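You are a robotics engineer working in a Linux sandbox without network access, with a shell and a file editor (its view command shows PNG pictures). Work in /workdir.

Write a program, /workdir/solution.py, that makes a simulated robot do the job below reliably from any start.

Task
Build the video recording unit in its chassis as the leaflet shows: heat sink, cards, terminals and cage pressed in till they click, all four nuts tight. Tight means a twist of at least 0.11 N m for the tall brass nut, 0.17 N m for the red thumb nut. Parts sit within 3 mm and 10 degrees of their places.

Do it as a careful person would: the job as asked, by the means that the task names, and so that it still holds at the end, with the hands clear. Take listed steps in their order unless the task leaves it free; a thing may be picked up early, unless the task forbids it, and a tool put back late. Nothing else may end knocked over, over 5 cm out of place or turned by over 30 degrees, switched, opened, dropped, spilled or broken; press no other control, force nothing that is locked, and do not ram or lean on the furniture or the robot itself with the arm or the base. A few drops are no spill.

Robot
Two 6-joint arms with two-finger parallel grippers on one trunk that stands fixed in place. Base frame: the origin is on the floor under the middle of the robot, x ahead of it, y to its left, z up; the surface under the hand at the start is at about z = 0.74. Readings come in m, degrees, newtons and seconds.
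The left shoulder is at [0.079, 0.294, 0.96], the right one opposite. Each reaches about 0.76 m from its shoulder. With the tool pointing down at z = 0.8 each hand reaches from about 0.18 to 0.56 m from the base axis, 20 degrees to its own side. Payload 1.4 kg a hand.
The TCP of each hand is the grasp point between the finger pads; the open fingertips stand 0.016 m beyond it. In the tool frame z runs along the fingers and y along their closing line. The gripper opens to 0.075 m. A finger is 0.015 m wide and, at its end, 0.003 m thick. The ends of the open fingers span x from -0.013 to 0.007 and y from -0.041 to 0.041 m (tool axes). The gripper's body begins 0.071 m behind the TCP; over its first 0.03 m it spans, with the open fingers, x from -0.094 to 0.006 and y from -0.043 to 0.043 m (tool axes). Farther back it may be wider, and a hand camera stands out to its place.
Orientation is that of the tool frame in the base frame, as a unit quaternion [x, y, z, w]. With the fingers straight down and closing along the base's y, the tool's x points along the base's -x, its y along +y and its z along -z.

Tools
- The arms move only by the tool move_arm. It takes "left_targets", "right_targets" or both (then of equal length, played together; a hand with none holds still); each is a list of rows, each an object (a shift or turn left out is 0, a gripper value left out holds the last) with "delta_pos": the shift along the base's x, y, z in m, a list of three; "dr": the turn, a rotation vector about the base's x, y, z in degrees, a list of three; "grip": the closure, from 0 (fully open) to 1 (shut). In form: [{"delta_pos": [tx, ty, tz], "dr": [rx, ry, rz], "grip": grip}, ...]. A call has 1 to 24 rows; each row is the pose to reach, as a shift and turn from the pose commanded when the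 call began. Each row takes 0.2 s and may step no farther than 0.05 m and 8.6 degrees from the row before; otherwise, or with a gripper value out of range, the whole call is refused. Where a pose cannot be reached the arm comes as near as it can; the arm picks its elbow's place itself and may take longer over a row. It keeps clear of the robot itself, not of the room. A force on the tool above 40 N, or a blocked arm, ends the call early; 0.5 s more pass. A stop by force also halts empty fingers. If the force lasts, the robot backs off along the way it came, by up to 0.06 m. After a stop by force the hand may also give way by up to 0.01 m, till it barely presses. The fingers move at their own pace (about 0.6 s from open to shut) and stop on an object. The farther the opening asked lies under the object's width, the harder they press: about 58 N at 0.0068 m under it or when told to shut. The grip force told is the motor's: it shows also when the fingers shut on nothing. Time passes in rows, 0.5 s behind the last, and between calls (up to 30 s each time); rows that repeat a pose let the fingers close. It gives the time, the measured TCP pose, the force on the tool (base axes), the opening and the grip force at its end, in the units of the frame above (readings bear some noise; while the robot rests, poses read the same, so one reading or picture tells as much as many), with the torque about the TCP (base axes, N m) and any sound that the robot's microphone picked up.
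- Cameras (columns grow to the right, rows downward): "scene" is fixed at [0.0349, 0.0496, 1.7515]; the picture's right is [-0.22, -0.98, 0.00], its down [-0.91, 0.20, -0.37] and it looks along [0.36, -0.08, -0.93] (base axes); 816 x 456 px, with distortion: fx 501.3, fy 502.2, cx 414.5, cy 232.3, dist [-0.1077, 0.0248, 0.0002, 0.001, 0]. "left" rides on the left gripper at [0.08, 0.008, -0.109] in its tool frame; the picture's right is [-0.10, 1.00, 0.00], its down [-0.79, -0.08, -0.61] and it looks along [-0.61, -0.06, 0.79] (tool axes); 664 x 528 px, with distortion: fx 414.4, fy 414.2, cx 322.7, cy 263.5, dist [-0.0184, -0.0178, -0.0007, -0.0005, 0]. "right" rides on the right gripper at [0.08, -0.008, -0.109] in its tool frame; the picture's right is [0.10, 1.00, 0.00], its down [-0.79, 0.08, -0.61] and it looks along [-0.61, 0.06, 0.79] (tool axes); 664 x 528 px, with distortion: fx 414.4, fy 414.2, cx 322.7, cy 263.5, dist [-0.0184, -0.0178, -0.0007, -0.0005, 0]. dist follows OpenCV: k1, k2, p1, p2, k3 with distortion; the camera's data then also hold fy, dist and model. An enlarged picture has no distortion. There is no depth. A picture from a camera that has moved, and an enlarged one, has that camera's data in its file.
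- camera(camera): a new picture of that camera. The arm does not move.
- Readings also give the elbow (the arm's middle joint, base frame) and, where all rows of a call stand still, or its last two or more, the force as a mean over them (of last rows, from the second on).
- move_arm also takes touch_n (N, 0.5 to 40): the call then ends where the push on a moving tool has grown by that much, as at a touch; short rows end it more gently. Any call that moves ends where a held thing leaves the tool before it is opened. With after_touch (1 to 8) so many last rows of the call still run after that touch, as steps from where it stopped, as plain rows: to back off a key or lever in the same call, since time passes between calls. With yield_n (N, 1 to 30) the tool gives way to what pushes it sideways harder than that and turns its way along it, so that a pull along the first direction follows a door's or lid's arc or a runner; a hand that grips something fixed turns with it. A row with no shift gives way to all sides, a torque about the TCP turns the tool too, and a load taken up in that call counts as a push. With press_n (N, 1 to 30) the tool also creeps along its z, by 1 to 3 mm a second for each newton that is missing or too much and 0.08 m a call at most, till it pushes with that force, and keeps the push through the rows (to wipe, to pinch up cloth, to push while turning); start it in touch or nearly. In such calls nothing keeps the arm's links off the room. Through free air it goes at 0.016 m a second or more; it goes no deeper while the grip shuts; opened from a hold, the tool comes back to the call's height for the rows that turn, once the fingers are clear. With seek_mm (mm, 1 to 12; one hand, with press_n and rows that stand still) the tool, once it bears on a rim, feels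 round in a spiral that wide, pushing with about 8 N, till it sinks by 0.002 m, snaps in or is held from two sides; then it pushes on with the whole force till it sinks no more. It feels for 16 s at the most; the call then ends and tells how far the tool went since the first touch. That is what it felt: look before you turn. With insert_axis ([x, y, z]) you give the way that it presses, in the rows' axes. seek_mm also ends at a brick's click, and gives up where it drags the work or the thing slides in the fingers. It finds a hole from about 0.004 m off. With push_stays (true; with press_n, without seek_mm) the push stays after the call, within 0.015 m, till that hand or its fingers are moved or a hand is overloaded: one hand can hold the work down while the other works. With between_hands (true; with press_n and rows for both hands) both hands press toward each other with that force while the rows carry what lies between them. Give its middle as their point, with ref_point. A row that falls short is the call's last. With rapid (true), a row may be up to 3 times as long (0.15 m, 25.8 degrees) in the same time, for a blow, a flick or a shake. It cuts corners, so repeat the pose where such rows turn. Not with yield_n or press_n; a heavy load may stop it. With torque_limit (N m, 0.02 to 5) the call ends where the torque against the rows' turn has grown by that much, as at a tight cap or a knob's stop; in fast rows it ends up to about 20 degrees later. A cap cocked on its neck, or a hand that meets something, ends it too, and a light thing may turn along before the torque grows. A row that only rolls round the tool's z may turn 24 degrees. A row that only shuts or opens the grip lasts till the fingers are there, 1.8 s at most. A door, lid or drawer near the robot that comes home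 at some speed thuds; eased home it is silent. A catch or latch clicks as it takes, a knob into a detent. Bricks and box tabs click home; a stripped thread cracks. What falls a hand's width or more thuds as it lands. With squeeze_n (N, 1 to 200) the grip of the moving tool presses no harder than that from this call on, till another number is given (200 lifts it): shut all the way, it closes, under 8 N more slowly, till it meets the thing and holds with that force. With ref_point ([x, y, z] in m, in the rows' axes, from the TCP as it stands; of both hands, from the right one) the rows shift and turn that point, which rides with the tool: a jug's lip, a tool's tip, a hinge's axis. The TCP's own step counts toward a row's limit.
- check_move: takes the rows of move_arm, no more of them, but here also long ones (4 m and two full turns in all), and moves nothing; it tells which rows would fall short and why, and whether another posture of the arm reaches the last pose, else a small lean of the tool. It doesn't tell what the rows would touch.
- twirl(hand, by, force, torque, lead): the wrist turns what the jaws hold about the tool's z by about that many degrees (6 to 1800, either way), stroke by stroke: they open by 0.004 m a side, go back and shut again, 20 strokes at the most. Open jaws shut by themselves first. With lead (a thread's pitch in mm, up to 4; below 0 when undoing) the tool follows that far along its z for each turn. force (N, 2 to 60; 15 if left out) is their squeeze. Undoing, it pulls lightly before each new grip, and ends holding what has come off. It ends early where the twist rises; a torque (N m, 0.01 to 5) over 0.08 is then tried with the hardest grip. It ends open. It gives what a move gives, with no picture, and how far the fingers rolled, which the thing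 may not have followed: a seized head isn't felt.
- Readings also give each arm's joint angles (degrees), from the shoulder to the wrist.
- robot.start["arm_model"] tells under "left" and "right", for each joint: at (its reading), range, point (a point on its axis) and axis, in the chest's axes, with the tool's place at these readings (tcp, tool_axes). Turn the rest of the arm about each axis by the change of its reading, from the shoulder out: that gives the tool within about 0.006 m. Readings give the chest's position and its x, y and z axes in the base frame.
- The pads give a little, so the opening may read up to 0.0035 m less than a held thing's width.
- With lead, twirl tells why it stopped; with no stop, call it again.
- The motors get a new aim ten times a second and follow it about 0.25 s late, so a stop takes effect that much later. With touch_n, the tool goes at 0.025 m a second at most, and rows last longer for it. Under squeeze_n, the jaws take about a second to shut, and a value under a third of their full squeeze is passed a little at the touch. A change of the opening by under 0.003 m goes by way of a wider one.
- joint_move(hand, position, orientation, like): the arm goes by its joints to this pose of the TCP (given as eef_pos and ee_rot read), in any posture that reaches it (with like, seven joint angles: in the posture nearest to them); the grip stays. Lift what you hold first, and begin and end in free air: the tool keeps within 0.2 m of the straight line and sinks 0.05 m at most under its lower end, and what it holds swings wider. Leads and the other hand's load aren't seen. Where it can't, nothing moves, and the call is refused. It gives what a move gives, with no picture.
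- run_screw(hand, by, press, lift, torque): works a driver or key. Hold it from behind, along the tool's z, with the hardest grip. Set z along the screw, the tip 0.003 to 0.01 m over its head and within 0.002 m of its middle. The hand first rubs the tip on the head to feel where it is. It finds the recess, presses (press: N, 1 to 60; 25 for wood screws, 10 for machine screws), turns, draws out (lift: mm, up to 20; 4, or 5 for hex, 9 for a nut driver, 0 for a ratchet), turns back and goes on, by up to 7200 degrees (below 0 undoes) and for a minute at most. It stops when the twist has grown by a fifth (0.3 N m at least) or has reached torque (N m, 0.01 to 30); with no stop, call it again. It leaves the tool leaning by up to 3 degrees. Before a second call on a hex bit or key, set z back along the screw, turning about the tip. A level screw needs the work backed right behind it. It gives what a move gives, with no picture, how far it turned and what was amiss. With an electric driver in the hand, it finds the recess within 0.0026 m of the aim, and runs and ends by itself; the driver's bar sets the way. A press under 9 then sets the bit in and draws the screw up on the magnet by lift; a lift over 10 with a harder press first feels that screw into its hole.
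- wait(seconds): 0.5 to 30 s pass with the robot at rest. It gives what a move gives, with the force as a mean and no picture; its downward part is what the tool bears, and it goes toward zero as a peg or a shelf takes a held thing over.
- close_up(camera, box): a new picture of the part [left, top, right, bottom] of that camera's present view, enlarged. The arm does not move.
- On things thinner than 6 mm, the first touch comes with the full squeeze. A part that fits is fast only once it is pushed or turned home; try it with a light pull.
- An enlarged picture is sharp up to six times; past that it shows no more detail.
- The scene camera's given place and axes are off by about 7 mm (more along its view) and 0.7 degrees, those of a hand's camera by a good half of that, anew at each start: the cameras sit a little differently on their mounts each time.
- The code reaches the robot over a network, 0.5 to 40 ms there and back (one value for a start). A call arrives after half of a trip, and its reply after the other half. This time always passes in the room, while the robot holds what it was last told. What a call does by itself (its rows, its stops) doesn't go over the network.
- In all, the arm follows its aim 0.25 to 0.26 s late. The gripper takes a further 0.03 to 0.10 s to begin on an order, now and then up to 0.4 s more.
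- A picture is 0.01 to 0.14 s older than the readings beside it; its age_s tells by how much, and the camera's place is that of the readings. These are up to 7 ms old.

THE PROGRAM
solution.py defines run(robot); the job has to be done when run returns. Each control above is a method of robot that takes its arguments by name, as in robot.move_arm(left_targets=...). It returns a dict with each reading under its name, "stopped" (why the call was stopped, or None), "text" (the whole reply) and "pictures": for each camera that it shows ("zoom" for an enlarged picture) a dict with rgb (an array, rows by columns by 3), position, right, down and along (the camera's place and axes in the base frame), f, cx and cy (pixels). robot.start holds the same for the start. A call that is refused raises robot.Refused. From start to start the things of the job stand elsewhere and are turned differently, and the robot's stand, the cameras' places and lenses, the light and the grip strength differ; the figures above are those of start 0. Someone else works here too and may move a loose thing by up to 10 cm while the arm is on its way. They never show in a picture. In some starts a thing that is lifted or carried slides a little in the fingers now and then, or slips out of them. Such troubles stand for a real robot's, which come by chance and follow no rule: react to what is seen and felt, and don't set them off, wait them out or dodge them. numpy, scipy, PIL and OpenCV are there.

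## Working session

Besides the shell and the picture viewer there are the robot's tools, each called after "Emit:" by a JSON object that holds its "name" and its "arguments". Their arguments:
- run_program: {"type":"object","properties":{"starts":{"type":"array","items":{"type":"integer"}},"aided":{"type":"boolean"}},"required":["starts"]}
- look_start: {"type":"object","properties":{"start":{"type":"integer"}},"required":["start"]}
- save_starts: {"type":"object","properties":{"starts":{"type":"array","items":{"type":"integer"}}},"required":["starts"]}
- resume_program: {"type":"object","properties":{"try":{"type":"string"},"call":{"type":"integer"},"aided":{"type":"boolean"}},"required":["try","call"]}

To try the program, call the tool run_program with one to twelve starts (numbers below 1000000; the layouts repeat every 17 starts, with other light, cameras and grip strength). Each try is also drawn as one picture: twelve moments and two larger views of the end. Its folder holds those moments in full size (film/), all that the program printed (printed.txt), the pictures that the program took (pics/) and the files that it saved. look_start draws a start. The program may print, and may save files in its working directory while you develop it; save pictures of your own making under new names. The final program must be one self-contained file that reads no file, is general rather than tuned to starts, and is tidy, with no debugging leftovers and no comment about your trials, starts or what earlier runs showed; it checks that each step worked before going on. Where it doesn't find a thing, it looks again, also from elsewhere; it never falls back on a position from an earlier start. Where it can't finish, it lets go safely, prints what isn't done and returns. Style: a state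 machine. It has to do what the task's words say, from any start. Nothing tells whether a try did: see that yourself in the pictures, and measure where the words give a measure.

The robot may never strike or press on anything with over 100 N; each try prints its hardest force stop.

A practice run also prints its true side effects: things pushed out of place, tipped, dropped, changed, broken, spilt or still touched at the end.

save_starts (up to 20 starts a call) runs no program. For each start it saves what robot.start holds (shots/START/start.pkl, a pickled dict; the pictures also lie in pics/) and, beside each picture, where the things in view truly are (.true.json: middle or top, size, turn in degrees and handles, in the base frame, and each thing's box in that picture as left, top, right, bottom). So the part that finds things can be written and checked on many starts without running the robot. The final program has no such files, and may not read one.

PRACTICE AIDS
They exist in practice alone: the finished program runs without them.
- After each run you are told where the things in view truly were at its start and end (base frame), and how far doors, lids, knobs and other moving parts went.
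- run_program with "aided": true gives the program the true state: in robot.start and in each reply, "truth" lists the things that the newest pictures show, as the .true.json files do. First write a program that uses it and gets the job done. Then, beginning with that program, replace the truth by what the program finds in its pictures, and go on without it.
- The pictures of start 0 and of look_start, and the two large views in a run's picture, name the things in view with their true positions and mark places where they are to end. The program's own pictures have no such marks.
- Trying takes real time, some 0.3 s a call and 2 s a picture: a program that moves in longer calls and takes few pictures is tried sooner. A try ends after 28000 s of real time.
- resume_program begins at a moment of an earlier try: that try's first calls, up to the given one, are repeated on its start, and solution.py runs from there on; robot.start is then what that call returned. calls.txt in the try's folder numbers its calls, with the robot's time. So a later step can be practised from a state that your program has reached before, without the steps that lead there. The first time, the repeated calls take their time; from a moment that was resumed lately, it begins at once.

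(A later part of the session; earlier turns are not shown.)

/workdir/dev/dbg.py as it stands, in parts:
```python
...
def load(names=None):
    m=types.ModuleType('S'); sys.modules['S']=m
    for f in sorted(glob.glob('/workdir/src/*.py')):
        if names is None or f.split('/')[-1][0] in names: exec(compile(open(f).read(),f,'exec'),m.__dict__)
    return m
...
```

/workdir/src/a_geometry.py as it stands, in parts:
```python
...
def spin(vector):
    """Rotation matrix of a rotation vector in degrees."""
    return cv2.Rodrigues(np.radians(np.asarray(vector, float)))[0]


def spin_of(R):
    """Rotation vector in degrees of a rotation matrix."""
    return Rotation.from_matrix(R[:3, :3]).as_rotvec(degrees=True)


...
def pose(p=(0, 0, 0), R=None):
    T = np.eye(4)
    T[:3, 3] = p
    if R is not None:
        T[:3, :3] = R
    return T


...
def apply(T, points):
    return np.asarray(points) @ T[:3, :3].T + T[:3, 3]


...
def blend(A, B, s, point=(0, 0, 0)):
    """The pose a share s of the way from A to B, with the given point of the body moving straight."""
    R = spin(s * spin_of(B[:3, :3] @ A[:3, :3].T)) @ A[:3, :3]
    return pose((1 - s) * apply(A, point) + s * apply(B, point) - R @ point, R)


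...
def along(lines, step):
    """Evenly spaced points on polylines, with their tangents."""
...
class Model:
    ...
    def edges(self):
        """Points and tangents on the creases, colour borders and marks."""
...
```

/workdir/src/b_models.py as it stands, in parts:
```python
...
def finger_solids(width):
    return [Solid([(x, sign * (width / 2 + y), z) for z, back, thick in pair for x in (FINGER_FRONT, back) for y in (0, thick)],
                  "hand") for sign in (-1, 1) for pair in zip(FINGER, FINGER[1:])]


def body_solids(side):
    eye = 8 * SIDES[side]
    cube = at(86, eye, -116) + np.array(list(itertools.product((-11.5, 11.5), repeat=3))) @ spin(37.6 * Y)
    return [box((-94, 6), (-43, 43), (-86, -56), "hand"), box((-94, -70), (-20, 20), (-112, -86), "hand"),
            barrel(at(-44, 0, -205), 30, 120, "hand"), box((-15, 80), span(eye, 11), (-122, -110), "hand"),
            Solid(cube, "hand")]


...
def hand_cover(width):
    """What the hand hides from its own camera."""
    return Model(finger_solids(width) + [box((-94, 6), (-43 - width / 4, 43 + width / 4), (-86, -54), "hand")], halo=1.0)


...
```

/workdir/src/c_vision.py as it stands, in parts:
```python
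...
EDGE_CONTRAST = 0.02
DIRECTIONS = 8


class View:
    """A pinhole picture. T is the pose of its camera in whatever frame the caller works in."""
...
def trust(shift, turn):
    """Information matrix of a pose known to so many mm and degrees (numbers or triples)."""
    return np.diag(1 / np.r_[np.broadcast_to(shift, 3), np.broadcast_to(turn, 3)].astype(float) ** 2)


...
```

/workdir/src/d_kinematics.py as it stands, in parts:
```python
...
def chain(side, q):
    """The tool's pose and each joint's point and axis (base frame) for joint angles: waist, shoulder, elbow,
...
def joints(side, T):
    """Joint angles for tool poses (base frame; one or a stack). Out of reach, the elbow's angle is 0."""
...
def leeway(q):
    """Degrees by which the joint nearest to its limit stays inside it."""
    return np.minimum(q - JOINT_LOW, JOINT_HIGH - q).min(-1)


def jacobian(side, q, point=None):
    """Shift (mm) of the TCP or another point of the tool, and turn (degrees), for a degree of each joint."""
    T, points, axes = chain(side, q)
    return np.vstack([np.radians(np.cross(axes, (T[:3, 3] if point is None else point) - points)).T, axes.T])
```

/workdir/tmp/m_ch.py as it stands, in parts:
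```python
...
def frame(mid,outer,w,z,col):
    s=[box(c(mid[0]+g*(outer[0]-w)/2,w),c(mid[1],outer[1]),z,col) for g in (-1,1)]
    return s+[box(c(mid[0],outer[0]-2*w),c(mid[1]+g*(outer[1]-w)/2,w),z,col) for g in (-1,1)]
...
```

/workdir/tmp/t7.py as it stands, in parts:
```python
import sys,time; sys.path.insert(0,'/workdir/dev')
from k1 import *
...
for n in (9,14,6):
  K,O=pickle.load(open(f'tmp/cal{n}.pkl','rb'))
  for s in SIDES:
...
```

```bash
cd /workdir
cat > src/e_world.py <<'E'

# ------------------------------------------------------------------------------------------------- free space

GRID_LOW, GRID_SIZE = np.array([-440, -640]), np.array([880, 1280])
RINGS = (0, 1, 2, 3, 5, 8, 12, 18)
HERE = np.eye(4)


def stamp(heights, model, T):
    """Raises a height map (tenths of a mm, one cell for each mm) to the top of a model."""
    for solid in model.solids:
        corners = apply(T, solid.corners)[:, :2] - GRID_LOW
        low, high = (np.clip(np.round(v).astype(int), 0, GRID_SIZE) for v in (corners.min(0), corners.max(0) + 1))
        x, y = np.ogrid[low[0]:high[0], low[1]:high[1]]
        top, bottom = np.full((x.size, y.size), 1e3), -1e3
        for a, b, c, d in solid.planes @ inv(T):
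            level = -(a * (x + GRID_LOW[0]) + b * (y + GRID_LOW[1]) + d - 0.3 * np.hypot(a, b))
            if c >= -1e-6:
                top = np.minimum(top, level / max(c, 1e-6))
            else:
                bottom = np.maximum(bottom, level / c)
        window = heights[low[0]:high[0], low[1]:high[1]]
        window[:] = np.maximum(window, np.where(top > bottom, 10 * top, -1e4))


@functools.cache
def bare_heights():
    heights = np.full(GRID_SIZE, 10 * TABLE_Z, np.int16)
    heights[:int(TABLE_FRONT) - GRID_LOW[0] - 15] = -2000
    stamp(heights, KIT, HERE)
    stamp(heights, SURROUNDINGS, HERE)
    return heights


def ground(points):
    """The height of the mat or the table at these places."""
    x, y = np.asarray(points)[..., 0], np.asarray(points)[..., 1]
    return np.where((x > MAT[0][0]) & (x < MAT[0][1]) & (y > MAT[1][0]) & (y < MAT[1][1]), 0.0, TABLE_Z)


class Relief:
    """The highest thing within each of some distances from every place on the table."""

    def __init__(self, things=()):
        heights = bare_heights().copy()
        for model, T in things:
            stamp(heights, model, T)
        levels = [heights]
        for r in range(1, RINGS[-1] + 1):
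            heights = cv2.dilate(heights, cv2.getStructuringElement((cv2.MORPH_CROSS, cv2.MORPH_RECT)[r % 2], (3, 3)))
            if r in RINGS:
                levels.append(heights)
        self.levels = cv2.merge(levels).reshape(-1, len(RINGS))

    @staticmethod
    def cells(points):
        x, y = (np.clip(points[..., k] + (0.5 - GRID_LOW[k]), 0, GRID_SIZE[k] - 1).astype(np.int32) for k in (0, 1))
        return x * GRID_SIZE[1] + y

    def height(self, points, ring=0):
        return self.levels[self.cells(points), ring] / 10

    def clearance(self, points):
        """How far points are from the nearest thing, up to the widest ring; negative under a surface."""
        over = points[..., 2:].astype(np.float32) - np.float32(0.1) * self.levels.take(self.cells(points), 0)
        nearest = np.minimum(over[..., 0], RINGS[-1])
        for k in range(1, len(RINGS)):
            nearest = np.minimum(nearest, np.maximum(over[..., k], RINGS[k - 1] + 0.5))
        return nearest

    def room(self, poses, shell):
        """The least clearance, beyond their allowances, of a shell's points at each of a stack of poses."""
        result = [np.zeros(0)]
        count = max(60000 // len(shell), 1)
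        for k in range(0, len(poses), count):
            T = np.asarray(poses[k:k + count], np.float32)
            points = shell[:, :3] @ T[:, :3, :3].transpose(0, 2, 1) + T[:, None, :3, 3]
            result.append((self.clearance(points) - shell[:, 3]).min(1))
        return np.concatenate(result)

    def shows(self, eye, points):
        """Whether points are in plain sight from the eye."""
        way = eye - points
        way /= np.linalg.norm(way, axis=-1, keepdims=True)
        probes = points + np.arange(12, 160, 7)[:, None, None] * way
        return (self.height(probes, 2) < probes[..., 2]).all(0)


def surface(solids, spacing):
    """Points spread over the faces of solids."""
    points = []
    for solid in solids:
        for a, b, c in solid.corners[ConvexHull(solid.corners).simplices]:
            n = int(2 * max(np.linalg.norm(b - a), np.linalg.norm(c - a)) / spacing) + 1
            u, v = np.array([(i, j) for i in range(n + 1) for j in range(n + 1 - i)]).T[..., None] / n
            points.append(a + u * (b - a) + v * (c - a))
    ridges = along([ridge for solid in solids for ridge in solid.ridges()], spacing)[0]
    points = np.vstack([ridges, *points])
    first = np.unique(np.floor(points / spacing), axis=0, return_index=True)[1]
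    return np.vstack([solid.corners for solid in solids] + [points[first]])


def shell_of(points, allowance):
    return np.c_[points, np.broadcast_to(allowance, len(points))].astype(np.float32)


@functools.cache
def hand_parts(side, rough):
    """Points on one finger and on the rest of the hand, each with the clearance that it needs at the least."""
    finger, body = finger_solids(0)[len(FINGER) - 1:], body_solids(side)
    if rough:
        points = [np.unique(np.vstack([s.corners for s in solids]), axis=0) for solids in (finger[:4], body[-1:])]
    else:
        points = [np.vstack([surface(finger[:2], 3), surface(finger[2:], 7)]), surface(body, 9)]
    return [shell_of(p, np.interp(-p[:, 2], (-16, 0, 15, 60, 200), (0, 0.3, 1.5, 3.5, 6))) for p in points]


def hand_shell(side, width, rough=False):
    finger, body = hand_parts(side, rough)
    finger = finger + np.float32([0, width / 2, 0, 0])
    return np.vstack([finger, finger * np.float32([1, -1, 1, 1]), body])
E
cat > src/f_arm.py <<'E'

# --------------------------------------------------------------------------------------------------------- arm

STIFFNESS = np.radians([80.0, 80, 80, 10, 10, 10]) * 1000
FRICTION = np.array([0.2, 0.4, 0.35, 0.3, 0.3, 0.3])
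ROW_SHIFT, ROW_TURN, ROWS = 47.0, 8.2, 24
TRUNK_X = 120.0

# What is learnt of an arm: joint offsets, how three joints bend, the kit's shift and turn, the tool's shift and turn.
ERROR_SPREAD = np.array([1, 2, 2, 3, 3, 3, 1, 1, 1, 150, 150, 8, 0.7, 0.7, 4, 0.7, 0.7, 0.7, 0.3, 0.3, 0.3])
KIT_NEAR = np.array([535.0, 0.0, 750.0])
UNEXPLAINED = np.diag(np.r_[0.7, 0.7, 0.7, 0.18, 0.18, 0.18] ** 2)


def difference(A, B):
    """The shift of the origin and the turn that lead from pose B to pose A."""
    return np.r_[A[:3, 3] - B[:3, 3], spin_of(A[:3, :3] @ B[:3, :3].T)]


class Calibration:
    """Where the tool truly is in the world for given joint readings, learnt from sightings of the kit."""

    def __init__(self, side):
        self.side, self.sightings = side, []
        self.errors, self.spread = np.zeros(len(ERROR_SPREAD)), np.diag(ERROR_SPREAD ** 2)

    @staticmethod
    def frames(errors):
        return pose(KIT_NEAR + errors[9:12], spin(errors[12:15])), pose(errors[15:18], spin(errors[18:21]))

    @staticmethod
    def bend(q, errors):
        lever = np.sin(np.radians(np.cumsum(q[..., 1:4], -1)))
        extra = np.zeros(np.shape(q)) + errors[:6]
        extra[..., 1:4] += errors[6:9] * (lever - (0.5, 0.9, 0.3))
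        return extra

    def tool(self, q, errors=None):
        errors = self.errors if errors is None else errors
        kit, tip = self.frames(errors)
        return inv(kit) @ chain(self.side, q + self.bend(q, errors))[0] @ tip

    def readings(self, T):
        """The joint readings at which the tool is at these world poses."""
        kit, tip = self.frames(self.errors)
        true = joints(self.side, kit @ T @ inv(tip))
        q = true - self.bend(true - self.errors[:6], self.errors)
        q[..., 2] = np.where(true[..., 2] < JOINT_LOW[2] - 4, np.minimum(true[..., 2], q[..., 2]), q[..., 2])
        return q

    def rates(self, q):
        here = self.tool(q)
        return np.array([difference(self.tool(q, self.errors + d), here) for d in 0.1 * np.eye(len(self.errors))]).T / 0.1

    def doubt(self, q):
        """The covariance of the tool's pose."""
        J = self.rates(q)
        return J @ self.spread @ J.T + UNEXPLAINED

    def learn(self, q, T, info):
        weight = np.linalg.inv(4 * np.linalg.inv(info + trust(100, 30)) + UNEXPLAINED)
        self.sightings = self.sightings[:12] + self.sightings[12:][-50:] + [[q, T, weight, None]]
        young = len(self.sightings) < 6
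        for _ in range(4 if young else 1):
            H = np.diag(ERROR_SPREAD ** -2)
            b = -H @ self.errors
            for sighting in self.sightings:
                q, T, weight, J = sighting
                if young or J is None:
                    J = sighting[3] = self.rates(q)
                miss = difference(T, self.tool(q))
                if not young:
                    weight = weight / (1 + miss @ weight @ miss / 60)
                H, b = H + J.T @ weight @ J, b + J.T @ weight @ miss
            self.spread = np.linalg.inv(H)
            self.errors = self.errors + self.spread @ b


class Arm:
    """One arm. aim is the pose last commanded and read the pose last read, both in the base frame."""

    def __init__(self, robot, side):
        self.robot, self.side = robot, side
        self.calibration = Calibration(side)
        self.local = HERE
        self.note(robot.start)
        self.aim, self.astray, self.sag = self.read, 0, np.zeros(6)
        self.told_mount = inv(self.read) @ View(robot.start["pictures"][side]).told
        self.mount = self.told_mount
        self.opening, self.load, self.heard = WIDEST, None, ""

    def note(self, reply):
        def value(name):
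            return np.asarray(reply[f"{self.side}_{name}"], float)

        self.read = pose(1000 * value("eef_pos"), Rotation.from_quat(value("ee_rot")).as_matrix())
        self.q, self.width = joints(self.side, self.read), 1000 * float(value("width"))

    @property
    def T(self):
        """The tool's pose in the world."""
        return self.local @ self.calibration.tool(self.q)

    def readings(self, T):
        return self.calibration.readings(inv(self.local) @ T)

    def reach(self, poses):
        """The degrees of leeway at these world poses; negative where the arm cannot or must not go."""
        kit = self.calibration.frames(self.calibration.errors)[0]
        ends = (kit @ poses)[..., 0, :] @ np.array([[0, 0, 0, 1], [100, 0, -115, 1], [-94, 0, -60, 1], [-44, 0, -200, 1]]).T
        return np.minimum(leeway(self.readings(poses)), ends.min(-1) - TRUNK_X)

    def shell(self):
        """The hand with what it holds."""
        hand = hand_shell(self.side, self.width)
        if self.load is None:
            return hand
        return np.vstack([hand, shell_of(apply(self.load.T, self.load.model.skin), 0)])

    def cover(self):
        """What hides things from the hand's camera."""
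        T = self.T
        return [(hand_cover(round(self.width * 2) / 2), T)] + ([(self.load.model, T @ self.load.T)] if self.load else [])

    def send(self, aims, opening=None, **options):
        """Plays the aims as rows. Tells whether they all ran."""
        if opening is not None:
            self.opening = float(np.clip(opening, 0, WIDEST))
        for k in range(0, len(aims), ROWS):
            steps = [difference(T, self.aim) for T in aims[k:k + ROWS]]
            rows = [{"delta_pos": (s[:3] / 1000).tolist(), "dr": s[3:].tolist(), "grip": 1 - self.opening / WIDEST}
                    for s in steps]
            reply = self.robot.move_arm(**{self.side + "_targets": rows}, **options)
            self.note(reply)
            self.heard += reply["text"]
            self.aim = aims[k:k + ROWS][-1]
            if reply["stopped"] or "out of reach" in reply["text"]:
                self.aim, self.astray = self.read, 1
                return False
        return True

    def follow(self, path, pace=1.0, rest=0, **options):
        """Moves the aim straight in joint space through the postures of a path, easing in and out of each leg."""
        aims, start = [], joints(self.side, self.aim)
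        for end in path:
            ends = [chain(self.side, start + s * (end - start))[0] for s in np.linspace(0, 1, 7)]
            size = 6 * max(max(d / ROW_SHIFT, a / ROW_TURN) for d, a in map(gap, ends, ends[1:])) * 1.03 / pace
            count = int(np.ceil(size + min(size, 2) / 2)) or 1
            speeds = np.minimum(np.minimum(np.arange(count), np.arange(count)[::-1]) / 2 + 0.5, 1)
            aims += [chain(self.side, start + s * (end - start))[0] for s in np.cumsum(speeds) / speeds.sum()]
            start = end
        return self.send(aims + aims[-1:] * rest, **options)

    def regain_aim(self):
        """After a stop the commanded pose is not told; at rest in free air it is the pose read, but for friction."""
        if 0 < self.astray < 6:
            self.aim = blend(self.aim, chain(self.side, self.q + self.sag)[0], 1 / self.astray)
            self.astray += 1

    def posture(self, T, force=(0, 0, 0), point=None, twist=(0, 0, 0)):
        """The joint aims that hold the tool at T while it pushes with a force (N) at a point and twists (N mm)."""
        q = self.readings(T)
        where = None if point is None else apply(chain(self.side, q)[0] @ inv(T), point)
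        J = jacobian(self.side, q, where)
        return q + self.sag + (np.degrees(J[:3]).T @ force + J[3:].T @ twist) / STIFFNESS

    def settle(self, T, within=(1.0, 1.0, 1.0), tries=4, pace=0.5, point=(0, 0, 0)):
        """Brings a point of the tool to where the pose T has it, in free air, overcoming the joints' friction."""
        q = self.readings(T)
        for attempt in range(tries):
            miss = q - self.q
            if (np.abs(apply(T, point) - apply(self.T, point)) < within).all() and gap(T, self.T)[1] < 1.2:
                return True
            if attempt:
                self.sag = self.sag + 0.3 * np.clip(miss, -3, 3)
            if not self.follow([q + self.sag + 0.7 * FRICTION * np.tanh(miss / 0.1)], pace):
                return False
        return bool((np.abs(apply(T, point) - apply(self.T, point)) < within).all())

    def open(self, opening):
        self.send([self.aim], opening, squeeze_n=200)

    def close(self, force):
        self.send([self.aim], 0, squeeze_n=force)

    def picture(self, points=None, least=110):
        """A picture of the hand's camera, enlarged to these world points if any are given."""
        if points is None:
            view = View(self.robot.camera(camera=self.side)["pictures"][self.side])
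        else:
            q = apply(inv(self.T @ self.mount), points)
            pixels = HAND_CENTRE + HAND_FOCUS * q[:, :2] / np.maximum(q[:, 2:], 1)
            half = HAND_SIZE / 2 * np.clip((np.ptp(pixels, axis=0) / HAND_SIZE).max(), least / HAND_SIZE[0], 1)
            middle = np.clip((pixels.min(0) + pixels.max(0)) / 2, half, HAND_SIZE - half)
            corners = np.r_[middle - half, middle + half].round().astype(int).tolist()
            view = View(self.robot.close_up(camera=self.side, box=corners)["pictures"]["zoom"])
        view.T = self.T @ self.mount
        return view
E
cat >> src/c_vision.py <<'E'
E
python - <<'E'
p='/workdir/src/c_vision.py';s=open(p).read()
s=s.replace("DIRECTIONS = 8\n","DIRECTIONS = 8\nHAND_SIZE, HAND_FOCUS, HAND_CENTRE = np.array([664, 528]), 414.4, np.array([322.7, 263.5])\n")
open(p,'w').write(s)
E
cat > tmp/t8.py <<'E'
import sys,time; sys.path.insert(0,'/workdir/dev')
from dbg import *
S=load();globals().update({k:v for k,v in S.__dict__.items() if not k.startswith('_')})
t=time.time();r=Relief();print(time.time()-t);t=time.time();r=Relief([(MODELS['lid'],pose((8,-228,0))),(MODELS['board'],pose((32,230,8),spin((3,4,20))))]);print(time.time()-t)
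h=hand_shell('left',30);print(h.shape,hand_shell('left',30,True).shape)
t=time.time();print(r.room([pose((-100,100,z),DOWN) for z in range(10,110)],h)[:30],time.time()-t)
for k,m in MODELS.items(): print(k,len(m.skin),len(m.edges()[0]),end='; ')
for n in (9,14,6):
  K,O=pickle.load(open(f'tmp/cal{n}.pkl','rb'))
  for s in SIDES:
    c=Calibration(s);e=[];t=time.time()
    for o in O:
        if o['side']!=s or o['score']<.48 or o['name']!='cal': continue
        q=joints(s,o['R']);G=inv(o['T'])@o['R'];d=difference(G,c.tool(q));e.append('%.1f/%.1f(%.1f)'%(np.linalg.norm(d[:3]),np.linalg.norm(d[3:]),np.sqrt(np.trace(c.doubt(q)[:3,:3]))))
        c.learn(q,G,trust(.3,.07))
    print(n,s,' '.join(e[:12]),time.time()-t,np.abs(c.readings(c.tool(q))-q).max())
E
OMP_NUM_THREADS=1 python tmp/t8.py
```

```text
0.643606424331665
0.3043689727783203
(2084, 4) (48, 4)
[-6.   -5.   -4.   -3.   -2.   -1.    0.    1.    2.    3.    4.    4.53  4.6   4.67  5.25  6.25  7.25  7.74  7.86  7.89  8.08  9.08 10.08 11.08 12.   12.   12.   12.
 12.   12.  ] 0.012876749038696289
board 1970 3039; brass nut 156 338; coin cell 60 180; heat sink 556 1616; power card 204 992; memory card 240 768; terminal 92 723; fan 96 704; filter 108 690; cage 1216 1884; disk 196 496; lid 1884 2670; red nut 156 478; 9 left 30.8/1.3(214.4) 2.9/1.7(12.0) 2.4/0.3(2.8) 2.0/0.3(1.9) 1.8/0.5(2.4) 3.1/0.4(2.4) 1.4/0.4(1.7) 0.8/0.2(1.5) 2.6/0.5(2.0) 1.6/0.2(1.5) 0.8/0.4(1.5) 2.2/0.2(1.5) 0.7907445430755615 0.0020343231362005554
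9 right 36.8/4.9(214.6) 9.1/1.0(8.6) 0.8/0.5(2.7) 6.3/0.4(4.0) 1.7/0.4(2.1) 1.8/0.3(1.9) 1.6/0.3(1.9) 1.2/0.2(1.5) 1.9/0.5(1.5) 1.1/0.5(1.5) 3.4/0.5(1.7) 0.8/0.1(1.6) 0.6667721271514893 0.003397711523817293
14 left 80.2/4.3(214.5) 4.2/0.7(3.8) 3.5/0.4(4.5) 2.8/0.5(3.7) 2.3/0.4(1.9) 1.9/0.2(1.9) 2.4/0.6(1.6) 1.9/0.7(1.6) 1.9/0.4(2.0) 1.7/0.5(1.9) 2.0/0.6(1.6) 2.8/0.1(1.5) 0.7884385585784912 0.0007170896615065203
14 right 67.3/1.3(214.5) 1.8/0.8(7.8) 1.3/0.6(2.3) 1.2/0.1(1.9) 1.5/0.4(2.0) 1.2/0.2(2.4) 1.5/0.2(2.1) 1.1/0.3(1.6) 1.2/0.1(1.8) 1.1/0.2(1.6) 1.5/0.3(1.6) 1.2/0.1(1.7) 0.7648470401763916 0.005062183982985857
6 left 28.2/2.4(214.6) 4.3/0.7(11.3) 1.0/0.3(2.4) 1.8/0.4(1.9) 1.5/0.1(2.0) 1.0/0.1(2.3) 1.6/0.6(1.8) 1.1/0.2(1.5) 1.6/0.5(2.0) 1.6/0.5(1.6) 2.0/0.3(1.5) 1.7/0.4(1.4) 0.9339628219604492 0.005353615691007008
6 right 31.3/2.9(214.1) 5.3/0.6(4.0) 10.0/0.9(6.9) 4.1/0.4(3.5) 1.1/0.5(1.8) 1.2/0.3(2.2) 0.2/0.2(1.6) 4.1/0.2(2.1) 1.1/0.2(1.6) 1.1/0.3(1.6) 1.2/0.4(1.6) 0.9/0.3(1.7) 0.7105445861816406 0.0014369367787452347
```

```bash
cd /workdir; ls -la . src dev tmp runs; wc -l src/*.py dev/*.py
```

```text
.:
total 48
drwxr-xr-x  9 agent agent 4096 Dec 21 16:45 .
drwxr-xr-x 22 root  root  4096 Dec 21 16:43 ..
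drwxr-xr-x  3 agent agent 4096 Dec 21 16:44 dev
drwxr-xr-x  2 agent agent 4096 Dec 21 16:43 pics
drwxr-xr-x 17 agent agent 4096 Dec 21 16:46 runs
drwxr-xr-x 19 agent agent 4096 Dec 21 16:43 shots
-rw-r--r--  1 agent agent 2275 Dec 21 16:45 solution.py
drwxr-xr-x  2 agent agent 4096 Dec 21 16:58 src
drwxr-xr-x  3 agent agent 4096 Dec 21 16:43 start0
drwxr-xr-x  2 agent agent 4096 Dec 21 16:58 tmp

dev:
total 28
drwxr-xr-x 3 agent agent 4096 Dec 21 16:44 .
drwxr-xr-x 9 agent agent 4096 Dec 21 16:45 ..
drwxr-xr-x 2 agent agent 4096 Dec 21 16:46 __pycache__
-rw-r--r-- 1 agent agent 1390 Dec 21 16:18 dbg.py
-rw-r--r-- 1 agent agent 2213 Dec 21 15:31 k0.py
-rw-r--r-- 1 agent agent 1939 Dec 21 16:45 k1.py
-rw-r--r-- 1 agent agent 2520 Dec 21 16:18 measure.py

runs:
total 68
drwxr-xr-x 17 agent agent 4096 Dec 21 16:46 .
drwxr-xr-x  9 agent agent 4096 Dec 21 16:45 ..
drwxr-xr-x  3 agent agent 4096 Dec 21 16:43 002_start0
drwxr-xr-x  3 agent agent 4096 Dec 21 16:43 003_start0
drwxr-xr-x  2 agent agent 4096 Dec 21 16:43 004_start0
drwxr-xr-x  2 agent agent 4096 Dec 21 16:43 004_start3
drwxr-xr-x  2 agent agent 4096 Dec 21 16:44 005_start8
drwxr-xr-x  2 agent agent 4096 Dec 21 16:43 005_start9
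drwxr-xr-x  2 agent agent 4096 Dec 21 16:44 006_start3
drwxr-xr-x  2 agent agent 4096 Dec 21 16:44 006_start8
drwxr-xr-x  2 agent agent 4096 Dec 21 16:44 007_start0
drwxr-xr-x  2 agent agent 4096 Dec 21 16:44 007_start12
drwxr-xr-x  2 agent agent 4096 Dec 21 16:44 007_start3
drwxr-xr-x  2 agent agent 4096 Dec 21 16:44 007_start8
drwxr-xr-x  4 agent agent 4096 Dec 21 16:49 008_start14
drwxr-xr-x  4 agent agent 4096 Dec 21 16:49 008_start6
drwxr-xr-x  4 agent agent 4096 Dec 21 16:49 008_start9

src:
total 68
drwxr-xr-x 2 agent agent  4096 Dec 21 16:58 .
drwxr-xr-x 9 agent agent  4096 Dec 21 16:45 ..
-rw-r--r-- 1 agent agent  9444 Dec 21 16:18 a_geometry.py
-rw-r--r-- 1 agent agent  8370 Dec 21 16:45 b_models.py
-rw-r--r-- 1 agent agent 10144 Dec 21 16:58 c_vision.py
-rw-r--r-- 1 agent agent  2953 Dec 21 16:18 d_kinematics.py
-rw-r--r-- 1 agent agent  5414 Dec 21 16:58 e_world.py
-rw-r--r-- 1 agent agent  9411 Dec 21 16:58 f_arm.py

tmp:
total 31584
drwxr-xr-x 2 agent agent     4096 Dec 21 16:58 .
drwxr-xr-x 9 agent agent     4096 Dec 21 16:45 ..
-rw-r--r-- 1 agent agent   536460 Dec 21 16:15 a.png
-rw-r--r-- 1 agent agent   595761 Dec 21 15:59 b.png
-rw-r--r-- 1 agent agent      762 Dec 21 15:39 boardT.pkl
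-rw-r--r-- 1 agent agent  3878268 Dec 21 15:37 c.png
-rw-r--r-- 1 agent agent   329819 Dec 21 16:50 cal14.pkl
-rw-r--r-- 1 agent agent   329458 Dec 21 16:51 cal6.pkl
-rw-r--r-- 1 agent agent   329354 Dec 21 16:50 cal9.pkl
-rw-r--r-- 1 agent agent     2629 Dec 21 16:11 ch.pkl
-rw-r--r-- 1 agent agent      762 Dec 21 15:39 chassisT.pkl
-rw-r--r-- 1 agent agent 16801255 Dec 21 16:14 fing.pkl
-rw-r--r-- 1 agent agent    24460 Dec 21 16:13 fit7.pkl
-rw-r--r-- 1 agent agent     1282 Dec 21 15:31 kin0.py
-rw-r--r-- 1 agent agent     1113 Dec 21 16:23 kitP.pkl
-rw-r--r-- 1 agent agent     1715 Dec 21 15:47 m_board.py
-rw-r--r-- 1 agent agent     2980 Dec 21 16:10 m_ch.py
-rw-r--r-- 1 agent agent     1103 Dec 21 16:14 m_fing.py
-rw-r--r-- 1 agent agent     3048 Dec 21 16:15 m_fing2.py
-rw-r--r-- 1 agent agent     2167 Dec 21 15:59 m_lid.py
-rw-r--r-- 1 agent agent     4985 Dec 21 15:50 m_parts.py
-rw-r--r-- 1 agent agent   516808 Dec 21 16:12 r0.png
-rw-r--r-- 1 agent agent   521370 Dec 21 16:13 r8.png
-rw-r--r-- 1 agent agent     6197 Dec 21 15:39 rect.py
-rw-r--r-- 1 agent agent      464 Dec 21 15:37 sheet.py
-rw-r--r-- 1 agent agent  3010902 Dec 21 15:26 sheet0.png
-rw-r--r-- 1 agent agent  2925259 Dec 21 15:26 sheet1.png
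-rw-r--r-- 1 agent agent  2412024 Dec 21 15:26 sheet2.png
-rw-r--r-- 1 agent agent     1239 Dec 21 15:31 t1.py
-rw-r--r-- 1 agent agent      509 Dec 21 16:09 t2.py
-rw-r--r-- 1 agent agent     2138 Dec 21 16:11 t3.py
-rw-r--r-- 1 agent agent     1607 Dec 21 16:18 t4.py
-rw-r--r-- 1 agent agent     1461 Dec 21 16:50 t5.py
-rw-r--r-- 1 agent agent     1904 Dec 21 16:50 t6.py
-rw-r--r-- 1 agent agent     1747 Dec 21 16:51 t7.py
-rw-r--r-- 1 agent agent     1096 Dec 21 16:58 t8.py
-rw-r--r-- 1 agent agent      543 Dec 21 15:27 tab.py
  237 src/a_geometry.py
  155 src/b_models.py
  194 src/c_vision.py
   52 src/d_kinematics.py
  121 src/e_world.py
  198 src/f_arm.py
   25 dev/dbg.py
   46 dev/k0.py
   34 dev/k1.py
   40 dev/measure.py
 1102 total
```

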